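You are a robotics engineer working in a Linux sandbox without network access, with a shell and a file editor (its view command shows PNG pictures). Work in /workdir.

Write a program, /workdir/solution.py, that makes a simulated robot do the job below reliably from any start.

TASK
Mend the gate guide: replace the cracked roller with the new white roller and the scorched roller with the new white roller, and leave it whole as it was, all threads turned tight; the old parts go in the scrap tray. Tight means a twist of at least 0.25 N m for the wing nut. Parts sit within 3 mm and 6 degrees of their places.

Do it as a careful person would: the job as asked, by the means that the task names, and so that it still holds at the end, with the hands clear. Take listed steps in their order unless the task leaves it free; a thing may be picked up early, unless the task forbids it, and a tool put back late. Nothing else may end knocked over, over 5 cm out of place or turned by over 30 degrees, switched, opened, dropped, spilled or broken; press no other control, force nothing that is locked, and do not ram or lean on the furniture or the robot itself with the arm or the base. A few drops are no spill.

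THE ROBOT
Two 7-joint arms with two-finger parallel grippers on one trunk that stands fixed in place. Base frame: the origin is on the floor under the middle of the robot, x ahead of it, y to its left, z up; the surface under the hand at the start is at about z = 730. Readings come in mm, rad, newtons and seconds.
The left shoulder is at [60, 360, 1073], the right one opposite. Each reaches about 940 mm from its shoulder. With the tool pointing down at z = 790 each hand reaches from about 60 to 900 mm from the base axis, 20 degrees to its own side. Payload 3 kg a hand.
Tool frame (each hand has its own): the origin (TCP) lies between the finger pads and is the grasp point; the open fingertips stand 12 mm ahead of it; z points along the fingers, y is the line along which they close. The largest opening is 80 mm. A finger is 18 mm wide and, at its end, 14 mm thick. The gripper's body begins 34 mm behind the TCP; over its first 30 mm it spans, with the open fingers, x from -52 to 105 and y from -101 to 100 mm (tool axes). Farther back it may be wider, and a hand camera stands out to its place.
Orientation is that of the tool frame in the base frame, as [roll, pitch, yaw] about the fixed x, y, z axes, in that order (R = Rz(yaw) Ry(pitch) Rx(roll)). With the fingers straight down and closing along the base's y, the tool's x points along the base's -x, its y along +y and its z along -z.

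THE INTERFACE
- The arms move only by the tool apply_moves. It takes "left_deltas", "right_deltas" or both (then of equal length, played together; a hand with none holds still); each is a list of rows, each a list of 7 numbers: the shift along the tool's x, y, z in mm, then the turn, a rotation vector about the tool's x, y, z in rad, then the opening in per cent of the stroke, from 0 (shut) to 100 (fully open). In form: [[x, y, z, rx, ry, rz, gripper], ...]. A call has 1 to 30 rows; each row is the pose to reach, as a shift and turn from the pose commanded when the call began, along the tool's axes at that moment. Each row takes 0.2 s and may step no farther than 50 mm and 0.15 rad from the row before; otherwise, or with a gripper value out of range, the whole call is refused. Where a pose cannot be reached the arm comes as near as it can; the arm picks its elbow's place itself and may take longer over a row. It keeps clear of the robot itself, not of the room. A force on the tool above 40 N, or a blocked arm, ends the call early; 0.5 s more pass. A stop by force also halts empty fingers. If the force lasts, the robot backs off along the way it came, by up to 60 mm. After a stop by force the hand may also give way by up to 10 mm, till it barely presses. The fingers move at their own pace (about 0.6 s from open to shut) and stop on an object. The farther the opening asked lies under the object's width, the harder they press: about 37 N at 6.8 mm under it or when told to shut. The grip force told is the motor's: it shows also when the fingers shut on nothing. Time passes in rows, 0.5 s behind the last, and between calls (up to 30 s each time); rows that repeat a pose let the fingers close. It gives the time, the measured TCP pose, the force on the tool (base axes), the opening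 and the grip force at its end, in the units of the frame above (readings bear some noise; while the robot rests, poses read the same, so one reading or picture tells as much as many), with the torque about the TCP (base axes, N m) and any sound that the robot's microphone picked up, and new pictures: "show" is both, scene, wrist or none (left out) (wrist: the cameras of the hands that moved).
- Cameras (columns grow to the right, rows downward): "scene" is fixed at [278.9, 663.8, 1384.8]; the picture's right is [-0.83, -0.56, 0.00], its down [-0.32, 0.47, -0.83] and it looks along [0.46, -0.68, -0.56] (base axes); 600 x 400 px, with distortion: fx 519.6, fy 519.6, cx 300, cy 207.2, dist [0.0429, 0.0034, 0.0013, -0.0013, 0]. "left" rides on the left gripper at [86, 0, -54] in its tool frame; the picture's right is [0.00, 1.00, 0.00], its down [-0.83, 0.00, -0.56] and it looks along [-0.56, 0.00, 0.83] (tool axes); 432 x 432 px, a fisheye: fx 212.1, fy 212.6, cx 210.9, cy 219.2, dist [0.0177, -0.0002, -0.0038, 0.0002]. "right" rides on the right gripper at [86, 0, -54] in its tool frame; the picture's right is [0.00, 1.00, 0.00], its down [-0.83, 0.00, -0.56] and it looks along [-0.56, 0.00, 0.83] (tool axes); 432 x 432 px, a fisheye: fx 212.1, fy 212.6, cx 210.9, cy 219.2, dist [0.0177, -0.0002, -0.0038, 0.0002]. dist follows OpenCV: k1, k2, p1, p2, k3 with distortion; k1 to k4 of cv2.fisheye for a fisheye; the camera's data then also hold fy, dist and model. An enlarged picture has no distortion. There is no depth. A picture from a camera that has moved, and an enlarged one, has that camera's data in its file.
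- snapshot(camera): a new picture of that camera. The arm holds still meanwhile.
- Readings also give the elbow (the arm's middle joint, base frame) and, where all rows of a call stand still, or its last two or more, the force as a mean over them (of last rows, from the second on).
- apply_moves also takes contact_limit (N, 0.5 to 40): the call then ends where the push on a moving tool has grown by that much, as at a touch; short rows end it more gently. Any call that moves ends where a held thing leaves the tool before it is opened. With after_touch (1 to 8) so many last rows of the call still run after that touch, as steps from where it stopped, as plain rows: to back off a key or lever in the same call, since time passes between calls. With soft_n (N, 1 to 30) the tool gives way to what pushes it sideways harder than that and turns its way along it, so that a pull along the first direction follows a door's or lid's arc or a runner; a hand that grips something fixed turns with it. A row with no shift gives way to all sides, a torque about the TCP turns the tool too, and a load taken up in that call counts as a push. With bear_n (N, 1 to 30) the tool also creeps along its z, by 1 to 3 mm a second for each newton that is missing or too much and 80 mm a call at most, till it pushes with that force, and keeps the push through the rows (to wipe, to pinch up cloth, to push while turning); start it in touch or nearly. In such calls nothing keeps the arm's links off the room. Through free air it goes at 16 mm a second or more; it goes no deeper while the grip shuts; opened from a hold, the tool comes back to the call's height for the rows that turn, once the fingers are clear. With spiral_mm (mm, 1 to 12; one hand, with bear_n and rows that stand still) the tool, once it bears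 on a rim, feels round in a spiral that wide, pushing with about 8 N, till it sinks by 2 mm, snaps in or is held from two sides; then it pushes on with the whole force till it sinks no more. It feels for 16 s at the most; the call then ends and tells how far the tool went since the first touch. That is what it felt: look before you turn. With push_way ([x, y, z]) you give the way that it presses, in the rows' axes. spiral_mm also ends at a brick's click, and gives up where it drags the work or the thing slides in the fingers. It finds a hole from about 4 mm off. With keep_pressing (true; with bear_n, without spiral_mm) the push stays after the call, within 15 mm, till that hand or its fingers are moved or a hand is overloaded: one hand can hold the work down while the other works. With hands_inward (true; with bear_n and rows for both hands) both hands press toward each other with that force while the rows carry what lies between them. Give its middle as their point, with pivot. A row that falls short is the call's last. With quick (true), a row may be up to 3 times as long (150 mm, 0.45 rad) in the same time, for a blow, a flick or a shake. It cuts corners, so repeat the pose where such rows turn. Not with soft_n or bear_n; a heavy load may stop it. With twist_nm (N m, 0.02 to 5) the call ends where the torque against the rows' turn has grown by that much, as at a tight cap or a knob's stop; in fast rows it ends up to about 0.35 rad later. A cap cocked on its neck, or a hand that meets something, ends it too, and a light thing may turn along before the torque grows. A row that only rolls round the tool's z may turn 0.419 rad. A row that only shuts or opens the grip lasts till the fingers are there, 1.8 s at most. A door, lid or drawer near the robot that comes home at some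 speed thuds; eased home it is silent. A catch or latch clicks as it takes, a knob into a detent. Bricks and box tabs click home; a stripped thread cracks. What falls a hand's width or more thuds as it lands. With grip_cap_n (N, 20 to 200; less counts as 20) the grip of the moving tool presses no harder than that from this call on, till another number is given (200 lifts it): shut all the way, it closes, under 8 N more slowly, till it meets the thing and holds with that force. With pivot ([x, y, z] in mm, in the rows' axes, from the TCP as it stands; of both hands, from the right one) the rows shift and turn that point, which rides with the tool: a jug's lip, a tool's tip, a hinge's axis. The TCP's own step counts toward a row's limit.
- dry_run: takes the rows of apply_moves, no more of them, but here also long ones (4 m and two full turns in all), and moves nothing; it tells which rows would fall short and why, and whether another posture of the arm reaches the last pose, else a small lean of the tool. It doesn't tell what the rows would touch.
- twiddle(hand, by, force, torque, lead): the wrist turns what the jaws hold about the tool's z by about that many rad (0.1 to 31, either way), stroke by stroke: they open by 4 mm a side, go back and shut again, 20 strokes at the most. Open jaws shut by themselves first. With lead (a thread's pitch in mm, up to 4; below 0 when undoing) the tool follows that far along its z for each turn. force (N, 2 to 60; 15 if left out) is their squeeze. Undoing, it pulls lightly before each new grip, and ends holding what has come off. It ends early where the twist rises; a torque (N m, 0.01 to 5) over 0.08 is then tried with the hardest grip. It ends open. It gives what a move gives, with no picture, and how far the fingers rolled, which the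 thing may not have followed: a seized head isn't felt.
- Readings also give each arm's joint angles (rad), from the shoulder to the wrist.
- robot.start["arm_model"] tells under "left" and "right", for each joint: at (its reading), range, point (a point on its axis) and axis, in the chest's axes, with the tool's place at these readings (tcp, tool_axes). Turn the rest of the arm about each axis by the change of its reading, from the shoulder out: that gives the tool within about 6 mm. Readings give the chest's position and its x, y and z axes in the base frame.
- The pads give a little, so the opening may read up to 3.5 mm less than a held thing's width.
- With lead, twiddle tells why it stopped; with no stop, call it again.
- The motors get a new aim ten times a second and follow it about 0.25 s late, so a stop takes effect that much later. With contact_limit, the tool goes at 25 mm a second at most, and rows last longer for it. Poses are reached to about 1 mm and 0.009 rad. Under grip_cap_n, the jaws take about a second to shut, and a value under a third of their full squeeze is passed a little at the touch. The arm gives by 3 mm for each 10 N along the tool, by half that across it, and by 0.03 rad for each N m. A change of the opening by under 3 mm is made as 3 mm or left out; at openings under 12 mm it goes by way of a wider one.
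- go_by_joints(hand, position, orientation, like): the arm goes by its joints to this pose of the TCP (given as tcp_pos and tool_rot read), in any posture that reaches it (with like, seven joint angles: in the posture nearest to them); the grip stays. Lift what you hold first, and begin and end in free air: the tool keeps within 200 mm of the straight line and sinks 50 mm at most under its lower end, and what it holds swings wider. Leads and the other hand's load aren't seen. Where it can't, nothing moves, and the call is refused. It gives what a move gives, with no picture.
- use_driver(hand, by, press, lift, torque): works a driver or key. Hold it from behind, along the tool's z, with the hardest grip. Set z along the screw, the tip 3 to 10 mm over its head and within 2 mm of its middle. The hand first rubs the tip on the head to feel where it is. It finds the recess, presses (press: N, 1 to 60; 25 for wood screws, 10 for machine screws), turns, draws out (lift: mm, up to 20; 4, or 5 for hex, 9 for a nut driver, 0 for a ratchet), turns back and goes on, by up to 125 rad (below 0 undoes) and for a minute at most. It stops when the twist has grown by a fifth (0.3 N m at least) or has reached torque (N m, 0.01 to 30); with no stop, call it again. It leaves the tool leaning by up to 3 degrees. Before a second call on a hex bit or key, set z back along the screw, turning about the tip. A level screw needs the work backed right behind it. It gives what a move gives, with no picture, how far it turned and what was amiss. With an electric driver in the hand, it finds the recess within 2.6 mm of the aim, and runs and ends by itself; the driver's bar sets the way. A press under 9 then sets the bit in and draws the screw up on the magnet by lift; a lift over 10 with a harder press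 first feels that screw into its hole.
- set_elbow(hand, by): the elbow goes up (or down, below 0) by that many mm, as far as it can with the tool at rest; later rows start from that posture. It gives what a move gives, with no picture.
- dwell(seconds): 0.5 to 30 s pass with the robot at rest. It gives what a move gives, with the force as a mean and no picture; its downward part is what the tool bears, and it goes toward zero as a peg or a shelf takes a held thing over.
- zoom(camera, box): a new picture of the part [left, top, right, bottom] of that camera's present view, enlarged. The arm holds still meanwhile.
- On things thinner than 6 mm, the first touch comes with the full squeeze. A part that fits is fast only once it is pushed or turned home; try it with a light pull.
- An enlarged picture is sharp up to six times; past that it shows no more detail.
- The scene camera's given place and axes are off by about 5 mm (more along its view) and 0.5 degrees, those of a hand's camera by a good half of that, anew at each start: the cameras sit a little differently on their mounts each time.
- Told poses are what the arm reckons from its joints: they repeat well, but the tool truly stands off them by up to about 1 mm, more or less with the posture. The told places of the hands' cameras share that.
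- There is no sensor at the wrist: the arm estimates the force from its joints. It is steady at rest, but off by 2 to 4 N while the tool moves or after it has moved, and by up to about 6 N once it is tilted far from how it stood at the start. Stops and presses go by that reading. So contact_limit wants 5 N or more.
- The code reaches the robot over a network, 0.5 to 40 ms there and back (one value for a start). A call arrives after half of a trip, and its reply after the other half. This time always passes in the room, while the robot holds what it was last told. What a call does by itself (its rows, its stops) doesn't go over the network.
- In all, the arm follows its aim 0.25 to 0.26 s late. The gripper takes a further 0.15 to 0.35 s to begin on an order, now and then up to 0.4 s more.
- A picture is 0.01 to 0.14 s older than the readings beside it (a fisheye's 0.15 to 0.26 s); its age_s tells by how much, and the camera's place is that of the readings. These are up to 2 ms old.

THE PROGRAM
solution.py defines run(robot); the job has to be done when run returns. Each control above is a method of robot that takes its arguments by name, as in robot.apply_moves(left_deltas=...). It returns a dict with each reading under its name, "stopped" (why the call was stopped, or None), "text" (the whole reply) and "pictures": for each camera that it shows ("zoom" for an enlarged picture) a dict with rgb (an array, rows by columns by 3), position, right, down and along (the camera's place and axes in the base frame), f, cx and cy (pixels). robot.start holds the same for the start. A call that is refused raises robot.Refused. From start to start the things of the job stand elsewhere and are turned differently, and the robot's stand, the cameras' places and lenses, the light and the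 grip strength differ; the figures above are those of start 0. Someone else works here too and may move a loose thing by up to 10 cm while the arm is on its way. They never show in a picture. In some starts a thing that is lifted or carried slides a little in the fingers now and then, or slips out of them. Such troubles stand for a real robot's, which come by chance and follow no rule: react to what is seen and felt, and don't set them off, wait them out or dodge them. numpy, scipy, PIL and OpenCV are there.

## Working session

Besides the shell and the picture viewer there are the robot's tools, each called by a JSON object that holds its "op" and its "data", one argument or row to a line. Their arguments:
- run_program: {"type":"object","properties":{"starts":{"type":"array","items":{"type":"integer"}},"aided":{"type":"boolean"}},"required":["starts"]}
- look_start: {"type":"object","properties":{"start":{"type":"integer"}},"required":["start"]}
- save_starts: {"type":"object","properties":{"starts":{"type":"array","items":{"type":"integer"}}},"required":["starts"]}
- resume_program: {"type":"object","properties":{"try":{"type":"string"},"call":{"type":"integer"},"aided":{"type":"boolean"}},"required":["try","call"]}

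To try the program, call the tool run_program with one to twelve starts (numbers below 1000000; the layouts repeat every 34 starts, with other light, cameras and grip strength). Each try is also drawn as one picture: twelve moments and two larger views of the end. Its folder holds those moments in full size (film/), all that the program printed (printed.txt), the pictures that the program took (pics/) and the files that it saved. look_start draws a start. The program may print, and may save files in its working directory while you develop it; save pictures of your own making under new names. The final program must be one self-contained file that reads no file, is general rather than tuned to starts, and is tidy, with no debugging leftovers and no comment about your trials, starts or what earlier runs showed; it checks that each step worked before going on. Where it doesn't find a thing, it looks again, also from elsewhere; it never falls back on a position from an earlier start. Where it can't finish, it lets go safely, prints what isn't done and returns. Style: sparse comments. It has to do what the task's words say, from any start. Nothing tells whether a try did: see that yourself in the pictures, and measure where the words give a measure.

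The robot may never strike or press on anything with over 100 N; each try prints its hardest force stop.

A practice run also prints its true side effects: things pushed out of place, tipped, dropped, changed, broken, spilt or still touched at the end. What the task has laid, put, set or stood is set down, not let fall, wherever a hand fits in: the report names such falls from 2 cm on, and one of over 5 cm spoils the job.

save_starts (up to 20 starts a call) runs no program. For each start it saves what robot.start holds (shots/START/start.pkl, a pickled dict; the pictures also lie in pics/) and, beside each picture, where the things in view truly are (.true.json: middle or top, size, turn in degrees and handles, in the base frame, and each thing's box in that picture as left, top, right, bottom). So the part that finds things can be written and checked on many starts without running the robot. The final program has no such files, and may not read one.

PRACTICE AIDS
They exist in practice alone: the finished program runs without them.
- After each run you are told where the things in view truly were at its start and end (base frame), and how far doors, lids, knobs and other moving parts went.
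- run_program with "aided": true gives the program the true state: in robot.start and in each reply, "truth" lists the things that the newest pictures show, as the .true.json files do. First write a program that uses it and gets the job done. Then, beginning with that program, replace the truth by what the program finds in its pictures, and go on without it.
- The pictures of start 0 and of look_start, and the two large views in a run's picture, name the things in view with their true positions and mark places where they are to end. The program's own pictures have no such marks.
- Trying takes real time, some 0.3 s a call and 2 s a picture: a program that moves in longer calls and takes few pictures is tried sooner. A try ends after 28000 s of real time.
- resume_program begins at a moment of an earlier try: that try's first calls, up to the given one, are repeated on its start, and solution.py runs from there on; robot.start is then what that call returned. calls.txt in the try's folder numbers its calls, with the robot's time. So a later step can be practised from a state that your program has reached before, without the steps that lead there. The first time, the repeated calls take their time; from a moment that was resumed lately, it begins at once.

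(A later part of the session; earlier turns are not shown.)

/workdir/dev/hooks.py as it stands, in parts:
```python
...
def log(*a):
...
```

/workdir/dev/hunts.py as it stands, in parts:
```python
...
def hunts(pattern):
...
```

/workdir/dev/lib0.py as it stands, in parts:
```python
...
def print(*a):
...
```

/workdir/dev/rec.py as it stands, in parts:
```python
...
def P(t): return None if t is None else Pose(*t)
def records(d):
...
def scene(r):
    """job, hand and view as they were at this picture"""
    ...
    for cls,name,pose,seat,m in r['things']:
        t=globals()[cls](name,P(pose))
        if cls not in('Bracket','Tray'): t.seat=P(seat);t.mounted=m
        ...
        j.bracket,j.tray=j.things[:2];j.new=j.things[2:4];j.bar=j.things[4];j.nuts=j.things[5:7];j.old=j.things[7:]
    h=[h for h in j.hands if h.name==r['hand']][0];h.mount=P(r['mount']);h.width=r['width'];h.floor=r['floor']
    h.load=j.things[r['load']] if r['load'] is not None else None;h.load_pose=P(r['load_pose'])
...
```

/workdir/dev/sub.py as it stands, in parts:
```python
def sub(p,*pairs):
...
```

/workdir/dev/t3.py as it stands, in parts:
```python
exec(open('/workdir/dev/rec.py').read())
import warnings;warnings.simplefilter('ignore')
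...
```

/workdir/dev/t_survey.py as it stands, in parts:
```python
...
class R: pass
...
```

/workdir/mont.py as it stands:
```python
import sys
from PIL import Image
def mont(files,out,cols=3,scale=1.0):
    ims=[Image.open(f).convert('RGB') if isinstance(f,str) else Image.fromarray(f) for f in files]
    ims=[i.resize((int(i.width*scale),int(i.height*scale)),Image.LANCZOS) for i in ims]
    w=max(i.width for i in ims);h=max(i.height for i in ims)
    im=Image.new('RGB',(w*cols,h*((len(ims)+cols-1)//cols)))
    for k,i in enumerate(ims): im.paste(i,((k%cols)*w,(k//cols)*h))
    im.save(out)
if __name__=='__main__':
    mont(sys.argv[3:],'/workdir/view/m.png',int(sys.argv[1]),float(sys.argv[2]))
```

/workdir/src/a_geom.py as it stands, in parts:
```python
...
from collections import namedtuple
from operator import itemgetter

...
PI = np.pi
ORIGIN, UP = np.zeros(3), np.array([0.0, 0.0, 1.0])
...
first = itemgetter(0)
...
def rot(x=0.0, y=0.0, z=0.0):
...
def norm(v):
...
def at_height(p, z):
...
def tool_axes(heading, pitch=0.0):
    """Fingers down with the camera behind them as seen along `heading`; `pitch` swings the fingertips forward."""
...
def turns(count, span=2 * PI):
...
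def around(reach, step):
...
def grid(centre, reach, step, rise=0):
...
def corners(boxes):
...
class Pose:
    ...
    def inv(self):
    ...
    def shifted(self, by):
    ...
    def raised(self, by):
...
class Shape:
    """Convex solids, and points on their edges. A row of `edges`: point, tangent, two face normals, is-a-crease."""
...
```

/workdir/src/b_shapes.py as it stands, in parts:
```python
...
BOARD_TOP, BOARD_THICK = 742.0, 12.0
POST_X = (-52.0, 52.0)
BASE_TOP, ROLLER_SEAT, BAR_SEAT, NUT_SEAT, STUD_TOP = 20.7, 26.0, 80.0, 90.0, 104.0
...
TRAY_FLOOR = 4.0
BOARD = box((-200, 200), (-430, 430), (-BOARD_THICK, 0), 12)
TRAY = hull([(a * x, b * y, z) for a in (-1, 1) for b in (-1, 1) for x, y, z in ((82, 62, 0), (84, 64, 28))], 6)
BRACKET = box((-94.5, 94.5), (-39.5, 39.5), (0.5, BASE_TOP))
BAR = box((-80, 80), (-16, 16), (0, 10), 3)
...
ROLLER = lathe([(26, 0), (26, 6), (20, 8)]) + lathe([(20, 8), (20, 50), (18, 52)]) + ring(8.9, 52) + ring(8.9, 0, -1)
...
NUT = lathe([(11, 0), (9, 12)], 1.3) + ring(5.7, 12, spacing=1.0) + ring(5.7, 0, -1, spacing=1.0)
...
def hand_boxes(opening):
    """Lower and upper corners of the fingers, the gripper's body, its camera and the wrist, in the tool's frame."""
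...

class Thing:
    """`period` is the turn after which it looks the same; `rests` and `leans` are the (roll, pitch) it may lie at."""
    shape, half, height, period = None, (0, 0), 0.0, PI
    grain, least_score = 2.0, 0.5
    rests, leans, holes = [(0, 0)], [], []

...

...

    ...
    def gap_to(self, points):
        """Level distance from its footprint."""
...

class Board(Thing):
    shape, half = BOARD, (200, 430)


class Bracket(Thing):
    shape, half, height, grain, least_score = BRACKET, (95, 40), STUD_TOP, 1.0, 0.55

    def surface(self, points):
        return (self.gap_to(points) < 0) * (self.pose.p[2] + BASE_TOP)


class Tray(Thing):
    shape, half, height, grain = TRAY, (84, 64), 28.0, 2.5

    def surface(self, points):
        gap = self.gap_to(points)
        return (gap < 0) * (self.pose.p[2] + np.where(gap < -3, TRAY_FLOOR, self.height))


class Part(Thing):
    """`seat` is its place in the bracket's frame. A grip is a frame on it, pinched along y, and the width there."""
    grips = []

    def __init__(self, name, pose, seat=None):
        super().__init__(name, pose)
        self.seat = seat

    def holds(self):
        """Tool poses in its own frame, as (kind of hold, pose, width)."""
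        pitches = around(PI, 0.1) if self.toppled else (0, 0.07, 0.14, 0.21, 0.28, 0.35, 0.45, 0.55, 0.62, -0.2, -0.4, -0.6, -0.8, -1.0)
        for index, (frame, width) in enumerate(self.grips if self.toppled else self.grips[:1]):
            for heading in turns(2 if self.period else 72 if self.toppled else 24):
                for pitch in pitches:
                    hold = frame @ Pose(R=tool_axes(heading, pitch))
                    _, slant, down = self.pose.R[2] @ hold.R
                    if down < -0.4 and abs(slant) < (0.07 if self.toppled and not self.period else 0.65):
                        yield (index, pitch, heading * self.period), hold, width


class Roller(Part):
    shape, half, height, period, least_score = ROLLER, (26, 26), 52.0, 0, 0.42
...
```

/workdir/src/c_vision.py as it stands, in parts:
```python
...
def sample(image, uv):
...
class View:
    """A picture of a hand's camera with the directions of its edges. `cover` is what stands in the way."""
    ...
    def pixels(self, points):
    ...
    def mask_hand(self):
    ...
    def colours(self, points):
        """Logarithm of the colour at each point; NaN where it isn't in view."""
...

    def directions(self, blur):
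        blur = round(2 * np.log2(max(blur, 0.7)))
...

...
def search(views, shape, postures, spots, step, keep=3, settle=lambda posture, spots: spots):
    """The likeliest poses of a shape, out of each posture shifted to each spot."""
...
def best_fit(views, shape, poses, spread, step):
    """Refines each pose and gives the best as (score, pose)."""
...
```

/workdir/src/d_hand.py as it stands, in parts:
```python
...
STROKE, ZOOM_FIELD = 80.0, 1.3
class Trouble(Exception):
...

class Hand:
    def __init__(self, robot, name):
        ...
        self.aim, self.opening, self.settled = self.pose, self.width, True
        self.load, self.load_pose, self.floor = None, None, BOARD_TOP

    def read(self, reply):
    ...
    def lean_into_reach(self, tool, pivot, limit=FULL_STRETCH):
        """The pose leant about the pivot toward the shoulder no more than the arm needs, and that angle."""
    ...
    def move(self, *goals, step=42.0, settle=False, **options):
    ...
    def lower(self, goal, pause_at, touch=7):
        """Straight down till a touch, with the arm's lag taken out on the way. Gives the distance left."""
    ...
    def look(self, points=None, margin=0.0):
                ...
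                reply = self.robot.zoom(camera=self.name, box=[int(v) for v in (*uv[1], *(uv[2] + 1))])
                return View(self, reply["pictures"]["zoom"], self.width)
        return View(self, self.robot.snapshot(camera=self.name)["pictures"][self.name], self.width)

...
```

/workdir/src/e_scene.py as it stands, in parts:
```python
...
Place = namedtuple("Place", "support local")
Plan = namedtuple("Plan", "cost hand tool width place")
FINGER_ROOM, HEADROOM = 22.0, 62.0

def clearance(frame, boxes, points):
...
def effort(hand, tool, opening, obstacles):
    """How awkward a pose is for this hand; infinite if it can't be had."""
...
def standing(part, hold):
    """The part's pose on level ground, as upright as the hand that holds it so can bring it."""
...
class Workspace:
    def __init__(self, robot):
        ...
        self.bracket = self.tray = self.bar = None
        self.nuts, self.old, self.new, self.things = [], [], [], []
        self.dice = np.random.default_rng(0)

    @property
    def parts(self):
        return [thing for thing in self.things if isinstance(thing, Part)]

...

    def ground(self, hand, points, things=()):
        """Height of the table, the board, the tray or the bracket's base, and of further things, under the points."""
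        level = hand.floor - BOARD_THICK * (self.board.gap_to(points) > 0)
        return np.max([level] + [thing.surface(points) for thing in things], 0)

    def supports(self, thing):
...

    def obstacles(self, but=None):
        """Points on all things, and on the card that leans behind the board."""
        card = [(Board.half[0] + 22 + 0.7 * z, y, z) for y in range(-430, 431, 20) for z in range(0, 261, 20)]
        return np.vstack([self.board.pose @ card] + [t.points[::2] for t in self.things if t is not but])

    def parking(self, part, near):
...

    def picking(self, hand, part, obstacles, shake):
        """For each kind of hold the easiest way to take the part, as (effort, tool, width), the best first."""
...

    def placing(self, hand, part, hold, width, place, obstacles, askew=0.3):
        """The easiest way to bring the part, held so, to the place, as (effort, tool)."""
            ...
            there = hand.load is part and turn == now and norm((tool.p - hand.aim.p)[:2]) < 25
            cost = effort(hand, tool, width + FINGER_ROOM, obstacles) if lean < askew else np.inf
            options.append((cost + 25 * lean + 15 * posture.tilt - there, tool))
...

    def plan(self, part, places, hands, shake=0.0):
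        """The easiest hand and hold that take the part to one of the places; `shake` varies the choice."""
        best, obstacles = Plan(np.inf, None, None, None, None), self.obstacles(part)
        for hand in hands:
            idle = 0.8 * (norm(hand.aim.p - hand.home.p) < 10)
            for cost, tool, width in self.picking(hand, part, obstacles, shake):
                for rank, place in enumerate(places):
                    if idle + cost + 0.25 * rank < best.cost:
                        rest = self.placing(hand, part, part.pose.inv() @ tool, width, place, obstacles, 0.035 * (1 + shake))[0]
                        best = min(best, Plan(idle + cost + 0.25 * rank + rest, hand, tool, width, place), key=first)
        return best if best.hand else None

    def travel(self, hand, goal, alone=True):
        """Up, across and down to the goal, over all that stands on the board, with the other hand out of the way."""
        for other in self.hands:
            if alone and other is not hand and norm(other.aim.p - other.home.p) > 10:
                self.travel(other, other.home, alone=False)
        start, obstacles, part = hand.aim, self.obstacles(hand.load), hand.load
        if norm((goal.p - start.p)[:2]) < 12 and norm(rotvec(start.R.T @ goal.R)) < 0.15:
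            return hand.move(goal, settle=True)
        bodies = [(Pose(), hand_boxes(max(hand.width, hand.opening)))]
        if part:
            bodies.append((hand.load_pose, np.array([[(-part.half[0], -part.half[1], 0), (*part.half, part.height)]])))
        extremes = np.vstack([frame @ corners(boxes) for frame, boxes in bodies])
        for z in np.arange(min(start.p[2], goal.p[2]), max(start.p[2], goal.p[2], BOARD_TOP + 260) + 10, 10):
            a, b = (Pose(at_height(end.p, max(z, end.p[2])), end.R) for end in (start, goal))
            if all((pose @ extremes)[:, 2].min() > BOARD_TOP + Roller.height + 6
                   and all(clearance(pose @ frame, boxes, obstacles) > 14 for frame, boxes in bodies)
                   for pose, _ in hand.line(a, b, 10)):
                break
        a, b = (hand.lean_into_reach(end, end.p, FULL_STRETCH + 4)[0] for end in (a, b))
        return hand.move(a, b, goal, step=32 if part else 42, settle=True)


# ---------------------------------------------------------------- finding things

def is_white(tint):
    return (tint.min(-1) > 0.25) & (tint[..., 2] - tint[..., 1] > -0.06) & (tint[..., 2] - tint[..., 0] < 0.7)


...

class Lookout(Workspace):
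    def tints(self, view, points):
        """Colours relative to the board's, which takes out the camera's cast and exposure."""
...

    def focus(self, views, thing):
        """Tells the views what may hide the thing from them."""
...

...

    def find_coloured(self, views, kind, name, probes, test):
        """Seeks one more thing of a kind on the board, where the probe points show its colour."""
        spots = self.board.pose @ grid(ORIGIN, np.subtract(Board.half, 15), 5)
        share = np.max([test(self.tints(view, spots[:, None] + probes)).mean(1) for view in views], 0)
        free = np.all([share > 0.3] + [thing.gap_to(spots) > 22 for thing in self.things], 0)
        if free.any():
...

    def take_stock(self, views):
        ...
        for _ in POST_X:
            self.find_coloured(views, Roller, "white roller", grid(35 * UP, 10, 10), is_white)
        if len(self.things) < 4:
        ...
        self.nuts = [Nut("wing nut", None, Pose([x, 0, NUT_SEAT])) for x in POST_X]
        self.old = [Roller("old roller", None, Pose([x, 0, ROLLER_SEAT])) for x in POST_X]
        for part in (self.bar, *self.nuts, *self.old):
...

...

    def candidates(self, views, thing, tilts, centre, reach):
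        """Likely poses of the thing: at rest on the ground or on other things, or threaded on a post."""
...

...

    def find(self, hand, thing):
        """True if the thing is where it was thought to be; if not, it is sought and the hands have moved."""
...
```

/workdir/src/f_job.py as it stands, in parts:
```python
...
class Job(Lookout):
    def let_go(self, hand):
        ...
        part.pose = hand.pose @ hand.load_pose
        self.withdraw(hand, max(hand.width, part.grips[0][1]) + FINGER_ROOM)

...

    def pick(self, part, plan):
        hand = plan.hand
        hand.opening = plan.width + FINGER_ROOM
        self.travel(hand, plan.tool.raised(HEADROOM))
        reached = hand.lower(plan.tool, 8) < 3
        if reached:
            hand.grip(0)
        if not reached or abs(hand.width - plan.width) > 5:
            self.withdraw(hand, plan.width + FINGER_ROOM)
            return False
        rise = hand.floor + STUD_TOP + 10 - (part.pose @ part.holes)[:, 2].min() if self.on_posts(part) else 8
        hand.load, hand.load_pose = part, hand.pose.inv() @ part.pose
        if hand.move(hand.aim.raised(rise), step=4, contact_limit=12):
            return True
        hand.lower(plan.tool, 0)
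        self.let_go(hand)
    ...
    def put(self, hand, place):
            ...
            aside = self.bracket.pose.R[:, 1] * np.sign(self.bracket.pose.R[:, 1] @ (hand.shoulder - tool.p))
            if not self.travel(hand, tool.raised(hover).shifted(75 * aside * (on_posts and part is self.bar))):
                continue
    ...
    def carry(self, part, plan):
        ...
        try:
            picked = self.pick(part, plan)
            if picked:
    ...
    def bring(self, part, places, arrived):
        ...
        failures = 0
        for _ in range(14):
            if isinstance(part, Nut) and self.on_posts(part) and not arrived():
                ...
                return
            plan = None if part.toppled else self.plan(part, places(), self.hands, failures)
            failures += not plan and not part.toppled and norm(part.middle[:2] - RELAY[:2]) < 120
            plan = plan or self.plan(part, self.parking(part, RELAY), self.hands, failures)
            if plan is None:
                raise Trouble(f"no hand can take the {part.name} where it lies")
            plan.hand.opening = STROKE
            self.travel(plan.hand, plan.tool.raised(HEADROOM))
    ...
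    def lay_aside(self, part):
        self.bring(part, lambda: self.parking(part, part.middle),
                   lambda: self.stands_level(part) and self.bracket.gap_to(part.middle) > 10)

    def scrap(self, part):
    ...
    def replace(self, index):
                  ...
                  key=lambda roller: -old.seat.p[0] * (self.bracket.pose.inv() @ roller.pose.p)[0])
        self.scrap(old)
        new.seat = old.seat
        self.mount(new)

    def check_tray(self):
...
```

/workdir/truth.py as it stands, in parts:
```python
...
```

```bash
cd /workdir && cat > /tmp/e.py <<'E'
exec(open('/workdir/dev/sub.py').read())
import re
p='/workdir/src/b_shapes.py'
s=open(p).read()
i=s.index('class Board(Thing):')
s=s[:i]+'''class Board(Thing):
    shape, half = BOARD, (200, 430)


class Bracket(Thing):
    shape, half, height, colour, grain, least_score = BRACKET, (95, 40), STUD_TOP, BLUE, 1.0, 0.55

    def surface(self, points):
        return (self.gap_to(points) < 0) * (self.pose.p[2] + BASE_TOP)


class Tray(Thing):
    shape, half, height, colour, grain = TRAY, (84, 64), 28.0, RED, 2.5

    def surface(self, points):
        gap = self.gap_to(points)
        return (gap < 0) * (self.pose.p[2] + np.where(gap < -3, TRAY_FLOOR, self.height))


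Hold = namedtuple("Hold", "kind tool width doubt")


class Part(Thing):
    """`seat` is its place in the bracket's frame. It is properly pinched along y at the first of its `grips`."""
    grips, width = [], 0.0

    def __init__(self, name, pose, seat=None):
        super().__init__(name, pose)
        self.seat = seat

    def proper_holds(self):
        for heading in [] if self.toppled else turns(2 if self.period else 24):
            for pitch in (0, 0.07, 0.14, 0.21, 0.28, 0.35, 0.45, 0.55, 0.62, -0.2, -0.4, -0.6, -0.8, -1.0):
                tool = self.pose @ Pose(self.grips[0], tool_axes(heading, pitch))
                yield Hold((pitch, heading * self.period), tool, self.width, 0)

    def rough_holds(self):
        """Level pinches from all sides, good enough to fetch it out of a corner or to stand it up."""
        facing, points = np.arctan2(*self.pose.R[1::-1, 2 if self.toppled else 0]), self.points
        for index, grip in enumerate(self.pose @ self.grips):
            for turn in turns(24):
                frame = Pose(grip, rot(z=facing + turn))
                x, y, _ = (frame.inv() @ points).T
                low, high = np.percentile(y[np.abs(x) < 9], [0, 100])
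                for pitch in around(1.1, 0.12) if high - low < 66 else []:
                    tool = frame @ Pose([0, (low + high) / 2, 0], tool_axes(0, pitch))
                    yield Hold((index, turn, pitch), tool, high - low, 8 + 12 * abs(np.sin(2 * turn)))


class Roller(Part):
    shape, half, height, period, least_score = ROLLER, (26, 26), 52.0, 0, 0.42
    rests = [(0, 0), (0, PI), (0, 1.71)]
    leans = [(0, pitch) for pitch in np.arange(0.2, 3.0, 0.22)]
    holes = [ORIGIN]
    grips, width = np.outer([49.5, 32, 20], UP), 39.5


class OldRoller(Roller):
    colour = BROWN


class Bar(Part):
    shape, half, height, least_score = BAR, (80, 16), 10.0, 0.6
    rests = [(0, 0), (0.8, 0), (PI / 2, 0)]
    leans = [(roll, pitch) for roll in around(1.3, 0.4) for pitch in (0, 0.12, 0.25, 0.45)]
    holes = [np.array([x, 0, 0]) for x in POST_X]
    grips, width = np.array([(0, 0, 13), (0, 0, 5), (-30, 0, 5), (30, 0, 5)]), 31.8


class Nut(Part):
    shape, half, height, least_score = NUT, (25, 11), 24.0, 0.45
    rests = [(0, 0), (2.09, 0), (1.75, -0.18), (1.75, 0.18)]
    leans = [(roll, pitch) for roll in turns(9, PI) for pitch in around(1.2, 0.37)]
    holes = [ORIGIN]
    grips, width = np.outer([14, 17.8, 8], UP), 19.5
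'''
open(p,'w').write(s)
sub(p,('''class Thing:
''','''# Blue against red, as a logarithm and counted from the board's colour.
RED, BROWN, GREY, BLUE = (-9, -0.35), (-0.25, 0.1), (0.11, 0.55), (0.7, 9)


def shows(colour, tints):
    coolness = tints[..., 2] - tints[..., 0]
    return (colour[0] < coolness) & (coolness < colour[1])


class Thing:
'''),('''    grain, least_score = 2.0, 0.5
''','''    colour, grain, least_score = GREY, 2.0, 0.5
'''))

sub('/workdir/src/c_vision.py',('''    def directions(self, blur):''','''    def tints(self, points):
        return self.colours(points) - self.hand.board_colour

    def oddness(self, spots, colour, known):
        """How much of this colour shows round each spot that the known points don't account for."""
        tints = np.log(cv2.GaussianBlur(self.rgb, (0, 0), 1.0) + 8) - self.hand.board_colour
        explained = np.zeros(self.clear.shape, np.uint8)
        for paint in {RED, BLUE} - {colour}:
            explained |= cv2.dilate(shows(paint, tints).astype(np.uint8), np.ones((5, 5)))
        for u, v in np.clip(self.pixels(known), -99, 9999):
            cv2.circle(explained, (round(u), round(v)), 6 if colour is BROWN else 4, 1, -1)
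        odd = self.clear * (explained == 0) * shows(colour, tints)
        if colour is BROWN:
            odd *= self.field[..., 2] > 0.55
        return sample(cv2.GaussianBlur(odd, (0, 0), 7), np.clip(self.pixels(spots), -99, 9999))[:, 0]

    def directions(self, blur):'''))
sub('/workdir/src/d_hand.py',('''        self.load, self.load_pose, self.floor = None, None, BOARD_TOP
''','''        self.load, self.load_pose, self.floor, self.board_colour = None, None, BOARD_TOP, None
'''))

p='/workdir/src/e_scene.py'
s=open(p).read()
a,b=s.index('    def picking('),s.index('    def placing(')
s=s[:a]+'''    def lift_for(self, hand, part, tips):
        """How far fingertips that work at this part must rise to clear what lies beneath it."""
        beneath = self.supports(part) + [other for other in self.parts if other.middle[2] < part.middle[2] - 5]
        return (np.maximum(self.ground(hand, tips) + 1, self.ground(hand, tips, beneath, 3)) - tips[:, 2]).max()

    def picking(self, hand, part, holds, obstacles, shake):
        """For each kind of hold the easiest way to take the part, as (effort, hold), the best first."""
        best, own = {}, part.points[::3]
        for hold in holds:
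            tool, lean, opening = hold.tool, 0, min(hold.width + FINGER_ROOM, STROKE)
            if part.period and not hold.doubt:
                tool, lean = hand.lean_into_reach(tool, tool.p)
            lift = max(0, self.lift_for(hand, part, tool @ corners(hand_boxes(opening)[:2])))
            tool = tool.raised(lift)
            cost = effort(hand, tool, opening, obstacles) + 25 * lean + 0.2 * lift + hold.doubt + shake * self.dice.random()
            if lift < 12.5 and cost < best.get(hold.kind, (np.inf,))[0] and clearance(tool, hand_boxes(opening), own) > 0.5:
                tilt = standing(part, part.pose.inv() @ tool).tilt if hold.doubt else 0
                best[hold.kind] = cost + 15 * tilt, hold._replace(tool=tool)
        return sorted(best.values(), key=first)[:30]

'''+s[b:]
a,b=s.index('    def plan('),s.index('    def travel(')
s=s[:a]+'''    def plan(self, part, places, hands, shake=0.0):
        """The easiest hand and hold that take the part to one of the places; `shake` varies the choice."""
        best, obstacles = Plan(np.inf, None, None, None), self.obstacles(part)
        for hand in hands:
            idle = 0.8 * (norm(hand.aim.p - hand.home.p) < 10)
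            picks = self.picking(hand, part, part.proper_holds(), obstacles, shake)
            if not picks and all(place.support is self.board for place in places):
                picks = self.picking(hand, part, part.rough_holds(), obstacles, shake)
            for cost, hold in picks:
                for rank, place in enumerate(places):
                    if idle + cost + 0.25 * rank < best.cost:
                        held = part.pose.inv() @ hold.tool
                        rest = self.placing(hand, part, held, hold.width, place, obstacles, 0.035 * (1 + shake))[0]
                        best = min(best, Plan(idle + cost + 0.25 * rank + rest, hand, hold, place), key=first)
        return best if best.hand else None

    def shoves(self, part):
        """Ways to push the part toward open ground with shut fingers, as (effort, hand, start, direction)."""
        others, own, obstacles = [t for t in self.things if t is not part], part.points, self.obstacles(part)
        boxes = hand_boxes(0)
        for way in min(others, key=lambda t: t.gap_to(part.middle)).pose.yaw + turns(16):
            along = rot(z=way)[:, 0]
            path = part.middle + np.outer(np.linspace(0, 3 * SHOVE, 13), along)
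            room = np.min([t.gap_to(path) for t in others] + [40 - self.board.gap_to(path)], 0)
            if room[:5].min() < min(room[0], part.radius) - 2:
                continue
            for hand, heading, pitch in product(self.hands, way + turns(8), (0, 0.2, 0.4, -0.3, -0.55, -0.8)):
                track = [Pose(part.middle + ahead * along, tool_axes(heading, pitch)) for ahead in range(-120, 60, 6)]
                lift = max(self.lift_for(hand, part, tool @ corners(boxes[:2])) for tool in track[16:24:2])
                track = [tool.raised(lift + 1) for tool in track]
                touch = next((k for k, tool in enumerate(track) if clearance(tool, boxes, own) < 4), 0)
                if touch and any(clearance(tool, boxes[:2], own) < -2 for tool in track[touch:touch + 3]):
                    cost = max(effort(hand, tool, 0, obstacles) for tool in track[touch - 1:touch + round(SHOVE / 6):2])
                    yield cost - 0.3 * np.minimum(room, 60).mean(), hand, track[touch - 1], along

'''+s[b:]
a,b=s.index('def is_white('),s.index('    def focus(')
s=s[:a]+'class Lookout(Workspace):\n'+s[b:]
a,b=s.index('    def candidates('),s.index('    def find(self')
s=s[:a]+'''    def post_spots(self):
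        return self.bracket.pose @ [(x, 0, z) for x in POST_X for z in np.arange(ROLLER_SEAT, STUD_TOP + 1, 2)]

    def suspects(self, views, thing, centre):
        """Spots that look as if the thing might be there, the likeliest first."""
        others, hand = [t for t in self.things if t is not thing], views[0].hand
        flat = grid(at_height(centre, 0), 300, 6)
        flat = flat[(self.board.pose.inv() @ flat)[:, 0] < Board.half[0] + 15]
        levels = [flat + np.outer(self.ground(hand, flat, under), UP) for under in (self.supports(thing), others)]
        spots = np.vstack([*levels, self.post_spots()]) + min(thing.height / 2, 25) * UP
        known = np.vstack([t.points for t in others + [self.board]] + [self.card(7)]
                          + [t.pose @ grid(t.height * UP, t.half, 5) for t in others if t is self.bar])
        odd = np.mean([view.oddness(spots, thing.colour, known) for view in views], 0)
        odd /= 1 + (norm((spots - centre)[:, :2]) / 300) ** 2
        while odd.max() > 0.07:
            near = norm((spots - spots[odd.argmax()])[:, :2]) < 1.6 * thing.radius
            yield np.average(spots[near], 0, odd[near] > 0.6 * odd.max())
            odd[near] = 0

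    def candidates(self, views, thing, tilts, centre, reach):
        """Likely poses of the thing: at rest on the ground or on other things, or threaded on a post."""
        others, low = [t for t in self.things if t is not thing], np.subtract(centre, reach + 120)[:2]
        field = grid(centre, reach + 120, 2).reshape(reach + 121, -1, 3)
        floors = np.dstack([self.ground(views[0].hand, field, under) for under in (self.supports(thing), others)])
        hull_points = thing.shape.points[::len(thing.shape.points) // 90]

        def settle(posture, spots):
            points = posture @ hull_points
            i, j = np.round((spots[:, None, :2] + points[:, :2] - low) / 2).astype(int).T
            below, above = (floors[j, i] - points[:, 2, None, None]).max(0).T
            return np.vstack([np.column_stack([spots[:, :2], below]), np.column_stack([spots[:, :2], above])[above > below]])

        postures = thing.postures(tilts)
        poses = search(views, thing.shape, postures, grid(centre, reach, 4), 4, 8, settle)
        posts = self.post_spots()
        posts = posts[norm((posts - centre)[:, :2]) < thing.radius + reach]
        for hole in thing.holes if len(posts) else []:
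            poses += search(views, thing.shape, [Pose(R=p.R) @ Pose(-hole) for p in postures if p.tilt < 0.4], posts, 3, 4)
        return poses

    def plausible(self, views, thing, pose):
        middle = pose @ (thing.height / 2 * UP)
        if any(type(t) is type(thing) and norm(middle - t.middle) < 0.7 * t.height for t in self.things if t is not thing):
            return False
        inside = middle + 0.7 * (pose @ thing.shape.points - middle)
        return max(shows(thing.colour, view.tints(inside)).mean() for view in views) > 0.4

    def examine(self, thing, spot):
        """Looks at the spot from two sides for the thing, however it may lie. True if it is there."""
        reach, height = 4 * round(0.15 * thing.radius + 2), 170 if self.bracket.gap_to(spot) < 90 else 135
        views = self.views_round(self.nearest_hand(spot), spot, thing.radius + reach, height, (0.8, -0.8))
        spread = [3, 3, 2, 0.1, 0.1, 0.1] if thing.leans else [3, 3, 0.1, 0, 0, 0.1]
        best = 0, None
        for tilts, reach in ((thing.rests, reach), (thing.leans, 12)):
            for view in views:
                view.cover = Shape()
            poses = self.candidates(views, thing, tilts, spot, reach)
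            self.focus(views, thing)
            for pose in poses:
                for step in (3, 1.6):
                    score, pose = best_fit(views, thing.shape, [pose], spread, step)
                if score > best[0] and self.plausible(views, thing, pose):
                    best = score, pose
            if not 0.25 < best[0] < thing.least_score + 0.25:
                break
            spot = best[1] @ (thing.height / 2 * UP)
        if best[0] >= thing.least_score:
            self.update(thing, best[1])
        return best[0] >= thing.least_score

    def hunt(self, thing):
        """Seeks a thing that is not where it was: near there, then all over the board and round it, twice."""
        last = at_height(thing.middle, BOARD_TOP)
        for x, headings in ((-100, (-0.8, 0.8)), (80, (-1.6, 0, 1.6))):
            beat, tried = [self.board.pose @ (x, y, 0) for y in (-420, -140, 140, 420)], []
            for centre in [last] + sorted(beat, key=lambda p: norm(p - last)):
                views = self.views_round(self.nearest_hand(centre), centre, 600, 215, headings)
                for spot in islice(self.suspects(views, thing, centre), 4):
                    if all(norm(spot - other) > 20 for other in tried) and self.examine(thing, spot):
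                        return
                    tried.append(spot)
        raise Trouble(f"the {thing.name} is nowhere to be seen")

'''+s[b:]
open(p,'w').write(s)
sub(p,('Plan = namedtuple("Plan", "cost hand tool width place")\nFINGER_ROOM, HEADROOM = 22.0, 62.0','Plan = namedtuple("Plan", "cost hand hold place")\nFINGER_ROOM, HEADROOM, SHOVE = 22.0, 62.0, 60.0'),
('''    def ground(self, hand, points, things=()):
        """Height of the table, the board, the tray or the bracket's base, and of further things, under the points."""
        level = hand.floor - BOARD_THICK * (self.board.gap_to(points) > 0)
        return np.max([level] + [thing.surface(points) for thing in things], 0)
''','''    def ground(self, hand, points, things=(), margin=0.0):
        """Height of the table, the board or the given things under the points."""
        level = hand.floor - BOARD_THICK * (self.board.gap_to(points) > 0)
        return np.max([level] + [thing.surface(points) + margin for thing in things], 0)
'''),
('''    def obstacles(self, but=None):
        """Points on all things, and on the card that leans behind the board."""
        card = [(Board.half[0] + 22 + 0.7 * z, y, z) for y in range(-430, 431, 20) for z in range(0, 261, 20)]
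        return np.vstack([self.board.pose @ card] + [t.points[::2] for t in self.things if t is not but])
''','''    def card(self, step):
        """Points on the card that leans behind the board."""
        return self.board.pose @ [(Board.half[0] + 22 + 0.7 * z, y, z) for y in range(-430, 431, step) for z in range(0, 261, step)]

    def obstacles(self, but=None):
        return np.vstack([self.card(20)] + [t.points[::2] for t in self.things if t is not but])
'''),
('''    def find_coloured(self, views, kind, name, probes, test):''','''    def find_coloured(self, views, kind, name, probes, darkest=-np.inf):'''),
('''        share = np.max([test(self.tints(view, spots[:, None] + probes)).mean(1) for view in views], 0)
''','''        tints = np.array([view.tints(spots[:, None] + probes) for view in views])
        share = (shows(kind.colour, tints) & (tints.min(-1) > darkest)).mean(2).max(0)
'''),
('''        self.things = []
        self.find_coloured(views, Bracket, "bracket", grid(BASE_TOP * UP, 36, 12), is_blue)
        self.find_coloured(views, Tray, "scrap tray", grid(TRAY_FLOOR * UP, 36, 12), is_red)
''','''        self.things = []
        for view in views:
            view.hand.board_colour = np.nanmedian(view.colours(self.board.pose @ grid(ORIGIN, np.subtract(Board.half, 10), 8)), 0)
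        self.find_coloured(views, Bracket, "bracket", grid(BASE_TOP * UP, 36, 12))
        self.find_coloured(views, Tray, "scrap tray", grid(TRAY_FLOOR * UP, 36, 12))
'''),
('grid(35 * UP, 10, 10), is_white)','grid(35 * UP, 10, 10), darkest=0.25)'),
('[Roller("old roller"','[OldRoller("old roller"'),
('effort(hand, tool, width + FINGER_ROOM, obstacles) if lean','effort(hand, tool, min(width + FINGER_ROOM, STROKE), obstacles) if lean'),
)
sub('/workdir/src/a_geom.py',('from operator','from itertools import islice, product\nfrom operator'))

p='/workdir/src/f_job.py'
sub(p,('max(hand.width, part.grips[0][1])','max(hand.width, part.width)'),
('''        hand = plan.hand
        hand.opening = plan.width + FINGER_ROOM
        self.travel(hand, plan.tool.raised(HEADROOM))
        reached = hand.lower(plan.tool, 8) < 3
        if reached:
            hand.grip(0)
        if not reached or abs(hand.width - plan.width) > 5:
            self.withdraw(hand, plan.width + FINGER_ROOM)
''','''        hand.opening = hold.width + FINGER_ROOM
        self.travel(hand, hold.tool.raised(HEADROOM))
        reached = hand.lower(hold.tool, 8) < 3
        if reached:
            hand.grip(0)
        if not reached or not (7 if hold.doubt else hold.width - 5) < hand.width < hold.width + 5:
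            self.withdraw(hand, hold.width + FINGER_ROOM)
'''),('def pick(self, part, plan):','def pick(self, hand, part, hold):'),
('hand.lower(plan.tool, 0)','hand.lower(hold.tool, 0)'),
('self.pick(part, plan)','self.pick(hand, part, plan.hold)'),
('''            self.withdraw(hand, plan.width + FINGER_ROOM)
        self.find(hand, part)
        return picked
''','''            self.withdraw(hand, plan.hold.width + FINGER_ROOM)
        self.find(hand, part)
        return picked

    def shove(self, part, shake):
        options = [(cost + shake * self.dice.random(), *way) for cost, *way in self.shoves(part) if np.isfinite(cost)]
        if not options:
            raise Stuck(f"no hand can get at the {part.name} where it lies")
        _, hand, start, along = min(options, key=first)
        hand.opening = 0
        self.travel(hand, start.raised(HEADROOM))
        if hand.lower(start, 8) < 3:
            hand.move(start.shifted(SHOVE * along), step=5, contact_limit=8)
            part.pose = part.pose.shifted(((hand.pose.p - start.p) @ along - 7) * along)
            hand.move(hand.aim.shifted(-8 * along), step=5)
        self.withdraw(hand, 0)
        hand.grip(STROKE)
        self.find(hand, part)
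'''),
('75 * aside','100 * aside'),
('''            plan = None if part.toppled else self.plan(part, places(), self.hands, failures)
''','''            plan = None if part.toppled else self.plan(part, places(), self.hands, failures)
'''),
('''                raise Trouble(f"no hand can take the {part.name} where it lies")
''','''                self.shove(part, attempt)
                continue
'''),('for _ in range(14):','for attempt in range(18):'),
('plan.tool.raised(HEADROOM))\n            if not self.find','plan.hold.tool.raised(HEADROOM))\n            if not self.find'),
('''        self.bring(part, lambda: self.parking(part, part.middle),
                   lambda: self.stands_level(part) and self.bracket.gap_to(part.middle) > 10)
''','''        """A part that has fallen out of reach may stay there until more of the guide is apart."""
        try:
            self.bring(part, lambda: self.parking(part, part.middle),
                       lambda: self.stands_level(part) and self.bracket.gap_to(part.middle) > 10)
        except Stuck:
            if self.on_posts(part):
                raise
'''),
('''        self.scrap(old)
        new.seat''','''        self.scrap(old)
        for part in (*self.nuts, self.bar):
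            self.lay_aside(part)
        new.seat'''))
sub('/workdir/src/d_hand.py',('''class Hand:''','''class Stuck(Trouble):
    pass


class Hand:'''))
sub('/workdir/dev/rec.py',("t=globals()[cls](name,P(pose))","t=globals()['OldRoller' if name=='old roller' else cls](name,P(pose))"),
("    return V\n","""    j5=scene(V[min(5,len(V)-1)])[0];g=j5.board.pose@grid(ORIGIN,np.subtract(Board.half,10),8);ref={}
    for r in V[:2]:
        j,h,v=scene(r);v.mask_hand();ref[h.name]=np.nanmedian(v.colours(g),0)
    for r in V: r['ref']=ref[r['hand']]
    return V
"""),("h.floor=r['floor']","h.floor=r['floor'];h.board_colour=r.get('ref')"))
E
python3 /tmp/e.py && ./build.sh final && cat dev/t_survey.py | head -40; cat dev/t_plan.py
```

```text
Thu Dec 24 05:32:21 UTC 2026
import glob,time
for f in sorted(glob.glob('/workdir/src/[a-z]_*.py')): exec(compile(open(f).read(),f,'exec'))
from truth import *
np.set_printoptions(precision=0,suppress=True,linewidth=200)
class R: pass
for s in range(34):
    r=R();r.start=start(s);j=Job(r);n=[0]
    def ov(*a):
        n[0]+=1
        if n[0]>1: raise Trouble('again')
        V=[View(h,r.start['pictures'][h.name],80) for h in j.hands]
        for v in V: v.mask_hand()
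        return V
    j.overview=ov;j.calibrate=lambda h:None;t0=time.time()
    try: j.survey()
    except Trouble as e: print('TROUBLE',end=' ')
    T=things(s);o=[]
    for th in j.things[:4]:
        c=[t for t in T if th.name in t['name']];t=min(c,key=lambda t:norm(np.array(t.get('centre',t.get('top')))-th.middle))
        o.append(f"{th.name[:3]} {norm(np.array(t.get('centre',t.get('top')))[:2]-th.middle[:2]):.0f}"+(f"/{np.degrees(wrap(th.pose.yaw-np.radians(t['yaw']))):.0f}" if th.period else ''))
    b=[t for t in T if 'board' in t['name']]
    print(s,*o,f"board {norm(j.board.p[:2]-b[0]['centre'][:2]):.0f}" if b else '',f'{time.time()-t0:.0f}s',end=' ;; ' if s%2==0 else '\n')
exec(open('dev/rec.py').read())
from truth import things
from multiprocessing import Pool
import traceback
class Fake:
    Refused=KeyError
    def __init__(s,k):
        s.start=start(k);s.st=dict(s.start);s.t=0
        s.P={n:Pose(s.st[n+'_tcp_pos'],Rotation.from_euler('xyz',s.st[n+'_tool_rot']).as_matrix()) for n in('left','right')}
    def apply_moves(s,**kw):
        n='left' if 'left_deltas' in kw else 'right';rows=np.array(kw[n+'_deltas']);d=np.diff(np.vstack([np.zeros(7),rows]),axis=0)
        assert len(rows)<=30 and norm(d[:,:3]).max()<50
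        for q in d: assert norm(q[3:6])<.15 or (norm(q[3:5])<1e-6 and abs(q[5])<.419),q
        h=[h for h in s.job.hands if h.name==n][0]
        s.mx=max([getattr(s,'mx',0)]+[h.stretch(s.P[n]@Pose(r[:3],rot(*r[3:6]))) for r in rows])
        p=s.P[n]=s.P[n]@Pose(rows[-1,:3],rot(*rows[-1,3:6]));s.t+=.2*len(rows)+.5
        s.st.update({n+'_tcp_pos':p.p,n+'_tool_rot':Rotation.from_matrix(p.R).as_euler('xyz'),n+'_gripper_width':rows[-1,6]*.8 or s.w,'stopped':None})
        return s.st
def one(k):
    r=Fake(k);j=r.job=Job(r);T=things(k);out=[];t0=time.process_time()
    def survey():
        def g(n): return [t for t in T if t['name']==n]
        def ps(t): return Pose(at_height(t.get('centre',t.get('top')),742),rot(z=np.radians(t['yaw'])))
        tr=ps(g('scrap tray')[0]);b=g('brown job board')
        j.board.pose=(ps(b[0]) if b else tr.shifted([-77,-270,0])).turned(PI/2)
        j.things=[Bracket('bracket',ps(g('guide bracket')[0])),Tray('tray',tr)]+[Roller('white roller',ps(t)) for t in g('white roller')]
        j.bracket,j.tray,*j.new=j.things
        j.bar=Bar("bar",None,Pose(BAR_SEAT*UP));j.nuts=[Nut("nut",None,Pose([x,0,NUT_SEAT])) for x in POST_X];j.old=[Roller("old roller",None,Pose([x,0,ROLLER_SEAT])) for x in POST_X]
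        for p in(j.bar,*j.nuts,*j.old): p.pose=j.bracket.pose@p.seat;j.things.append(p)
    j.survey=survey;j.sight=lambda *a:True;j.sight_load=lambda *a:True
    def rd(h,n): h.play(h.roll(-.1,-9.3));return True
    j.run_down=rd;pk=j.pick
    def pick(p,pl): r.w=pl.width;out.append(f"{pl.hand.name[0].upper()}{p.name[0]}>{pl.place.support.name[:2]}{np.degrees(np.arccos(min(1,-pl.tool.R[2,2]))):.0f}");return pk(p,pl)
    j.pick=pick
    try:
        for name,step in j.steps(): step()
    except Exception as e: out.append(traceback.format_exc()[-400:])
    return f"{k} t{r.t:.0f} cpu{time.process_time()-t0:.0f} mx{r.mx:.0f} "+' '.join(out)
if __name__=='__main__':
    for l in Pool(2).imap(one,[int(a) for a in sys.argv[1:]] or range(34)): print(l)
```

```bash
cd /workdir && cat > dev/t_cover.py <<'E'
exec(open('/workdir/dev/rec.py').read())
from multiprocessing import Pool
def one(d):
    V=records(d);rng=np.random.default_rng(int(d.split('start')[1]));out=[]
    L=[r for r in V if 'sight_load' in r['who']]
    for r in [L[i] for i in (0,2,3,4,-1)]:
        j,h,v=scene(r);th=h.load;h.load=None
        for hh in j.hands: hh.floor=h.floor;hh.aim=hh.home
        while 1:
            tilt=th.rests[rng.integers(len(th.rests))]
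            if tilt==(.8,0): continue
            P_=th.postures([tilt]);po=P_[rng.integers(len(P_))]
            near=j.bracket if rng.random()<.8 else j.tray
            if isinstance(th,Bar) and rng.random()<.6: po=Pose(R=rot(z=near.pose.yaw+rng.normal()*.08)@rot(x=tilt[0]))@Pose(-5*UP)
            ok=False
            for _ in range(50):
                th.pose=po.shifted(near.pose@[rng.uniform(-110,110),rng.uniform(-90,90),0]);pts=th.points
                g=j.ground(h,pts,j.supports(th));th.pose=th.pose.raised((g-pts[:,2]).max());pts=th.points
                from scipy.spatial import cKDTree
                if np.ptp(g)<1 and near.gap_to(pts).min()<12 and cKDTree(j.obstacles(th)).query(pts)[0].min()>2.5 and not j.on_posts(th): ok=True;break
            if ok: break
        t0=time.process_time()
        pl=j.plan(th,j.parking(th,RELAY),j.hands)
        s=f"{d[-2:]} {th.name[:8]:8} t{np.degrees(th.pose.tilt):3.0f} {near.name[:3]} gap{near.gap_to(th.middle):4.0f} "
        if pl: s+=f"{pl.hand.name[0]} doubt {pl.hold.doubt:.0f} w{pl.hold.width:.0f} lean{np.degrees(np.arccos(min(1,-pl.hold.tool.R[2,2]))):.0f} ->t{np.degrees(standing(th,th.pose.inv()@pl.hold.tool).tilt):.0f}"
        else:
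            o=[x for x in j.shoves(th) if np.isfinite(x[0])];s+=f"SHOVE {len(o)}" if o else f"STUCK {near.pose.inv()@th.middle} {th.middle}"
        out.append(s+f" {time.process_time()-t0:.0f}s")
    return '\n'.join(out)
for l in Pool(2).imap(one,sorted(glob.glob(sys.argv[1]))): print(l)
E
OMP_NUM_THREADS=1 python3 dev/t_cover.py 'runs/019_*'
```

```text
10 wing nut t100 bra gap  23 r doubt 18 w43 lean28 ->t34 3s
10 bridge b t 90 bra gap  24 r doubt 18 w47 lean21 ->t37 2s
10 old roll t180 scr gap -59 SHOVE 23 13s
10 white ro t 98 bra gap  32 r doubt 18 w45 lean28 ->t11 5s
10 wing nut t120 bra gap -32 STUCK [ 0.  -8.2 28.5] [ 661.5 -286.7  770.5] 10s
12 wing nut t100 scr gap  25 l doubt 8 w48 lean7 ->t49 3s
12 bridge b t  0 bra gap  33 STUCK [12.8 73.1  5. ] [907.9 156.3 748. ] 4s
12 old roll t  0 bra gap  36 l doubt 0 w40 lean0 ->t0 1s
12 white ro t 98 bra gap  43 STUCK [83.4 83.2 23.1] [913.8  85.3 765.9] 6s
12 wing nut t  0 scr gap -61 STUCK [-0.2 -2.6 16. ] [841.4 381.6 758.9] 13s
14 wing nut t  0 bra gap -27 STUCK [-7.2 13.1 32.7] [664.6 -50.  774.4] 13s
14 bridge b t 90 bra gap  36 r doubt 8 w10 lean28 ->t46 2s
14 old roll t  0 bra gap  37 l doubt 0 w40 lean0 ->t0 1s
14 white ro t180 bra gap  35 r doubt 8 w52 lean28 ->t92 6s
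14 wing nut t  0 scr gap  19 l doubt 0 w20 lean11 ->t0 0s
16 wing nut t100 bra gap  24 r doubt 18 w42 lean7 ->t77 4s
16 bridge b t 90 scr gap  21 STUCK [-77.2  85.4  16.2] [916.7 324.1 758.2] 3s
16 old roll t  0 scr gap -40 l doubt 0 w40 lean12 ->t0 1s
16 white ro t 98 bra gap  36 r doubt 14 w42 lean28 ->t0 3s
16 wing nut t100 scr gap  24 l doubt 14 w24 lean7 ->t72 3s
17 wing nut t100 bra gap  22 r doubt 14 w47 lean28 ->t23 6s
17 bridge b t  0 bra gap  28 SHOVE 8 4s
17 old roll t180 scr gap -55 SHOVE 13 12s
17 white ro t180 bra gap  34 r doubt 8 w52 lean34 ->t83 6s
17 wing nut t100 scr gap  24 l doubt 8 w48 lean28 ->t17 2s
18 wing nut t100 bra gap  26 r doubt 18 w44 lean7 ->t74 5s
18 bridge b t  0 scr gap  23 l doubt 8 w32 lean0 ->t0 1s
18 old roll t180 bra gap -31 STUCK [ 0.5 -8.9 46.7] [671.3 -20.6 789.9] 9s
18 white ro t 98 bra gap  41 l doubt 8 w40 lean0 ->t34 6s
18 wing nut t120 bra gap  27 l doubt 14 w21 lean48 ->t72 5s
19 wing nut t100 scr gap -22 l doubt 18 w43 lean14 ->t52 4s
19 old roll t 98 scr gap -44 l doubt 8 w40 lean21 ->t0 1s
19 white ro t 98 bra gap  35 l doubt 8 w40 lean21 ->t52 3s
19 old roll t  0 bra gap  30 r doubt 0 w40 lean0 ->t0 1s
19 wing nut t  0 scr gap -32 STUCK [ 5.  32.2 16. ] [820.2 265.5 758.3] 8s
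21 wing nut t120 bra gap  18 r doubt 18 w27 lean28 ->t74 3s
21 bridge b t 90 bra gap  16 STUCK [-15.4 -55.6  16. ] [731.5  94.4 758.7] 5s
21 old roll t  0 bra gap  36 l doubt 0 w40 lean0 ->t0 1s
21 white ro t 98 bra gap  29 STUCK [-35.4  68.8  22.9] [850.6 135.9 765.6] 7s
21 wing nut t100 bra gap  19 l doubt 8 w48 lean28 ->t17 3s
31 wing nut t100 bra gap  19 l doubt 18 w44 lean48 ->t26 5s
31 old roll t 98 bra gap  31 r doubt 14 w46 lean14 ->t20 3s
31 white ro t180 bra gap  31 r doubt 18 w52 lean7 ->t109 2s
31 old roll t  0 scr gap -31 l doubt 0 w40 lean4 ->t0 1s
31 wing nut t120 bra gap  26 STUCK [ 4.6 66.3  7.7] [ 817.2 -246.2  750.3] 8s
t6 wing nut t120 bra gap  28 l doubt 8 w20 lean48 ->t83 8s
t6 bridge b t  0 bra gap  26 l doubt 14 w37 lean7 ->t0 2s
t6 bridge b t 90 scr gap  21 l doubt 18 w47 lean28 ->t29 1s
t6 bridge b t 90 bra gap  18 r doubt 14 w14 lean28 ->t52 3s
t6 wing nut t  0 bra gap  19 r doubt 20 w22 lean28 ->t0 3s
t8 wing nut t100 scr gap -41 l doubt 8 w48 lean7 ->t34 4s
t8 bridge b t  0 bra gap  23 l doubt 8 w32 lean7 ->t0 2s
t8 old roll t 98 bra gap  41 l doubt 8 w40 lean28 ->t0 3s
t8 white ro t  0 bra gap  31 l doubt 0 w40 lean0 ->t0 1s
t8 wing nut t100 bra gap  26 r doubt 8 w17 lean48 ->t69 8s
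t9 wing nut t120 bra gap  35 r doubt 8 w20 lean41 ->t86 5s
t9 bridge b t 90 scr gap  14 l doubt 18 w49 lean28 ->t29 1s
t9 old roll t 98 scr gap -38 SHOVE 26 6s
t9 white ro t  0 bra gap  36 l doubt 0 w40 lean0 ->t0 1s
t9 wing nut t100 bra gap  22 r doubt 20 w39 lean28 ->t46 3s
```

```bash
cd /workdir && cat > dev/t4.py <<'E'
exec(open('/workdir/dev/hunts.py').read())
for d,V,k,t in hunts('runs/020_*'):
    j,h,v=scene(V[k]);th=j.things[V[k]['part']];vs=[View(h,V[k-1]['pic'],V[k-1]['width']),v]
    for v in vs: v.mask_hand()
    t0=time.process_time()
    S=list(islice(j.suspects(vs,th,at_height(th.middle,742)),5))
    print(d[-2:],k,t['name'],t['tilt'],*[s-t['centre'] for s in S],f'{time.process_time()-t0:.1f}s',end=' ')
    if S:
        s=min(S,key=lambda s:norm(s-t['centre']))
        close=scene(V[k+2])[2]
        if abs(close.pixels(np.array(t['centre']))-216).max()<60 and V[k+2]['hand']==h.name: vs=[View(h,V[q]['pic'],V[q]['width']) for q in(k+1,k+2)];print('close',end=' ')
        j.views_round=lambda *a:vs
        print(j.examine(th,s),th.middle-t['centre'],round(np.degrees(th.pose.tilt)),round(np.mean([v.score(th.shape,th.pose) for v in vs]),2),f'{time.process_time()-t0:.1f}s',end='')
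    print()
E
OMP_NUM_THREADS=1 python3 dev/t4.py
```

```text
20 37 wing nut 100 [-1.4  2.3  3.3] [229.5  60.9   3.3] [ 50.9 -17.8   3.3] [-49.7  97.1   3.3] 0.1s close True [-0.3  0.1  1.2] 102 0.7 5.4s
22 47 white roller 0 [ 8.8 -3.3 -6.4] [ 48.7   3.5 -20. ] [-77.3  45.5 -20. ] [-150.3   18.5   -8. ] [ 38.7 -47.5 -20. ] 0.1s True [-0.4 -0.   3.4] 0 0.88 1.2s
22 99 wing nut 0 [ 7.1 -2.1  0.5] [166.5 107.3  21.2] [115.7  44.7   0.5] [ 95.7 151.7   0.5] [188.2 150.1   0.5] 0.1s True [2.1 1.1 2.1] 1 0.59 5.2s
23 28 wing nut 0 [-42.4   3.3 -89.6] [125.3 -22.4 -38. ] [185.9   8.  -89.6] 0.1s False [ -57.1 -112.   -89.6] 0 -0.0 4.9s
24 19 wing nut 120 [-3.6 -1.2  4.8] [-10.  -66.5   4.8] [ 86.4 -79.2  14.3] 0.1s close True [-0.3 -0.2  1.8] 120 0.73 1.3s
25 54 scorched roller 0 [234.2 386.3 -25.7] [245.4 299.6 -30.4] [245.  213.9 -31.7] [260.3 438.9 -38.4] [ 84.5 157.5 -26.4] 0.1s False [140.3 315.9 -25.4] 0 0.04 1.2s
25 100 wing nut 0 [ 2.7 -0.6  0.6] [  16.3 -114.3   36.8] [ -26.3 -177.9   34.7] 0.1s close True [0.5 0.3 0.8] 1 0.77 1.3s
26 34 bridge bar 180 [ 10.7 -18.3   0.5] [-35.3  71.1   0.5] [  75.3 -448.6  -11.5] [ 120.1 -292.2   13.4] 0.1s True [-0.8  0.1  2. ] 1 0.9 11.2s
26 58 white roller 0 [ 0.1 -2.6  0.2] [-87.4  28.3 -22.2] [-58.4 -43.2 -21.2] [-114.8  110.6  -22.2] [ 50.8   9.8 -22.2] 0.1s True [-0.8  0.8  0.1] 0 0.87 1.3s
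26 81 white roller 98 [-1.3  3.1  2.5] [-89.3 125.9   3.5] [-126.5  173.4    5.5] [175.3 111.8  -3.5] [-74.8 200.1  52.1] 0.1s close True [-0.4 -0.1  0.6] 99 0.87 1.1s
27 28 wing nut 0 [-2.3 -2.   0.4] [120.8  38.8   7.5] 0.1s True [-1.5 -0.2  1.8] 2 0.56 4.8s
27 41 bridge bar 42 [-16.2  14.1  -8.6] [16.9 90.7 -8.6] [-383.3  242.   -20.6] 0.1s close True [-1.2  0.5  1.6] 42 0.95 11.9s
28 28 wing nut 0 [ 0.5  0.5 -0.8] [ -13.5 -231.4  -12.8] [  31.9 -243.9  -12.8] [  40.3 -213.7  -12.8] [  6.4 157.1  -0.8] 0.1s close True [0.6 0.2 0.1] 1 0.67 5.2s
28 37 bridge bar 180 [  5.5 -13.1   0.7] [  20.5 -261.2  -12.8] [-57.4  28.7  -5.3] [-14.9  72.7  -0.8] [ -75.9 -341.   -12.8] 0.1s close True [ 0.3  0.  -0.1] 0 0.84 17.1s
28 60 scorched roller 98 [-10.8  23.9   2.5] [-260.6  207.7    2.5] [-258.9  140.5   -2.8] [46.5 -8.   2.5] [-256.3   74.9    2.5] 0.1s True [0.2 0.2 2.6] 97 0.5 2.4s
```

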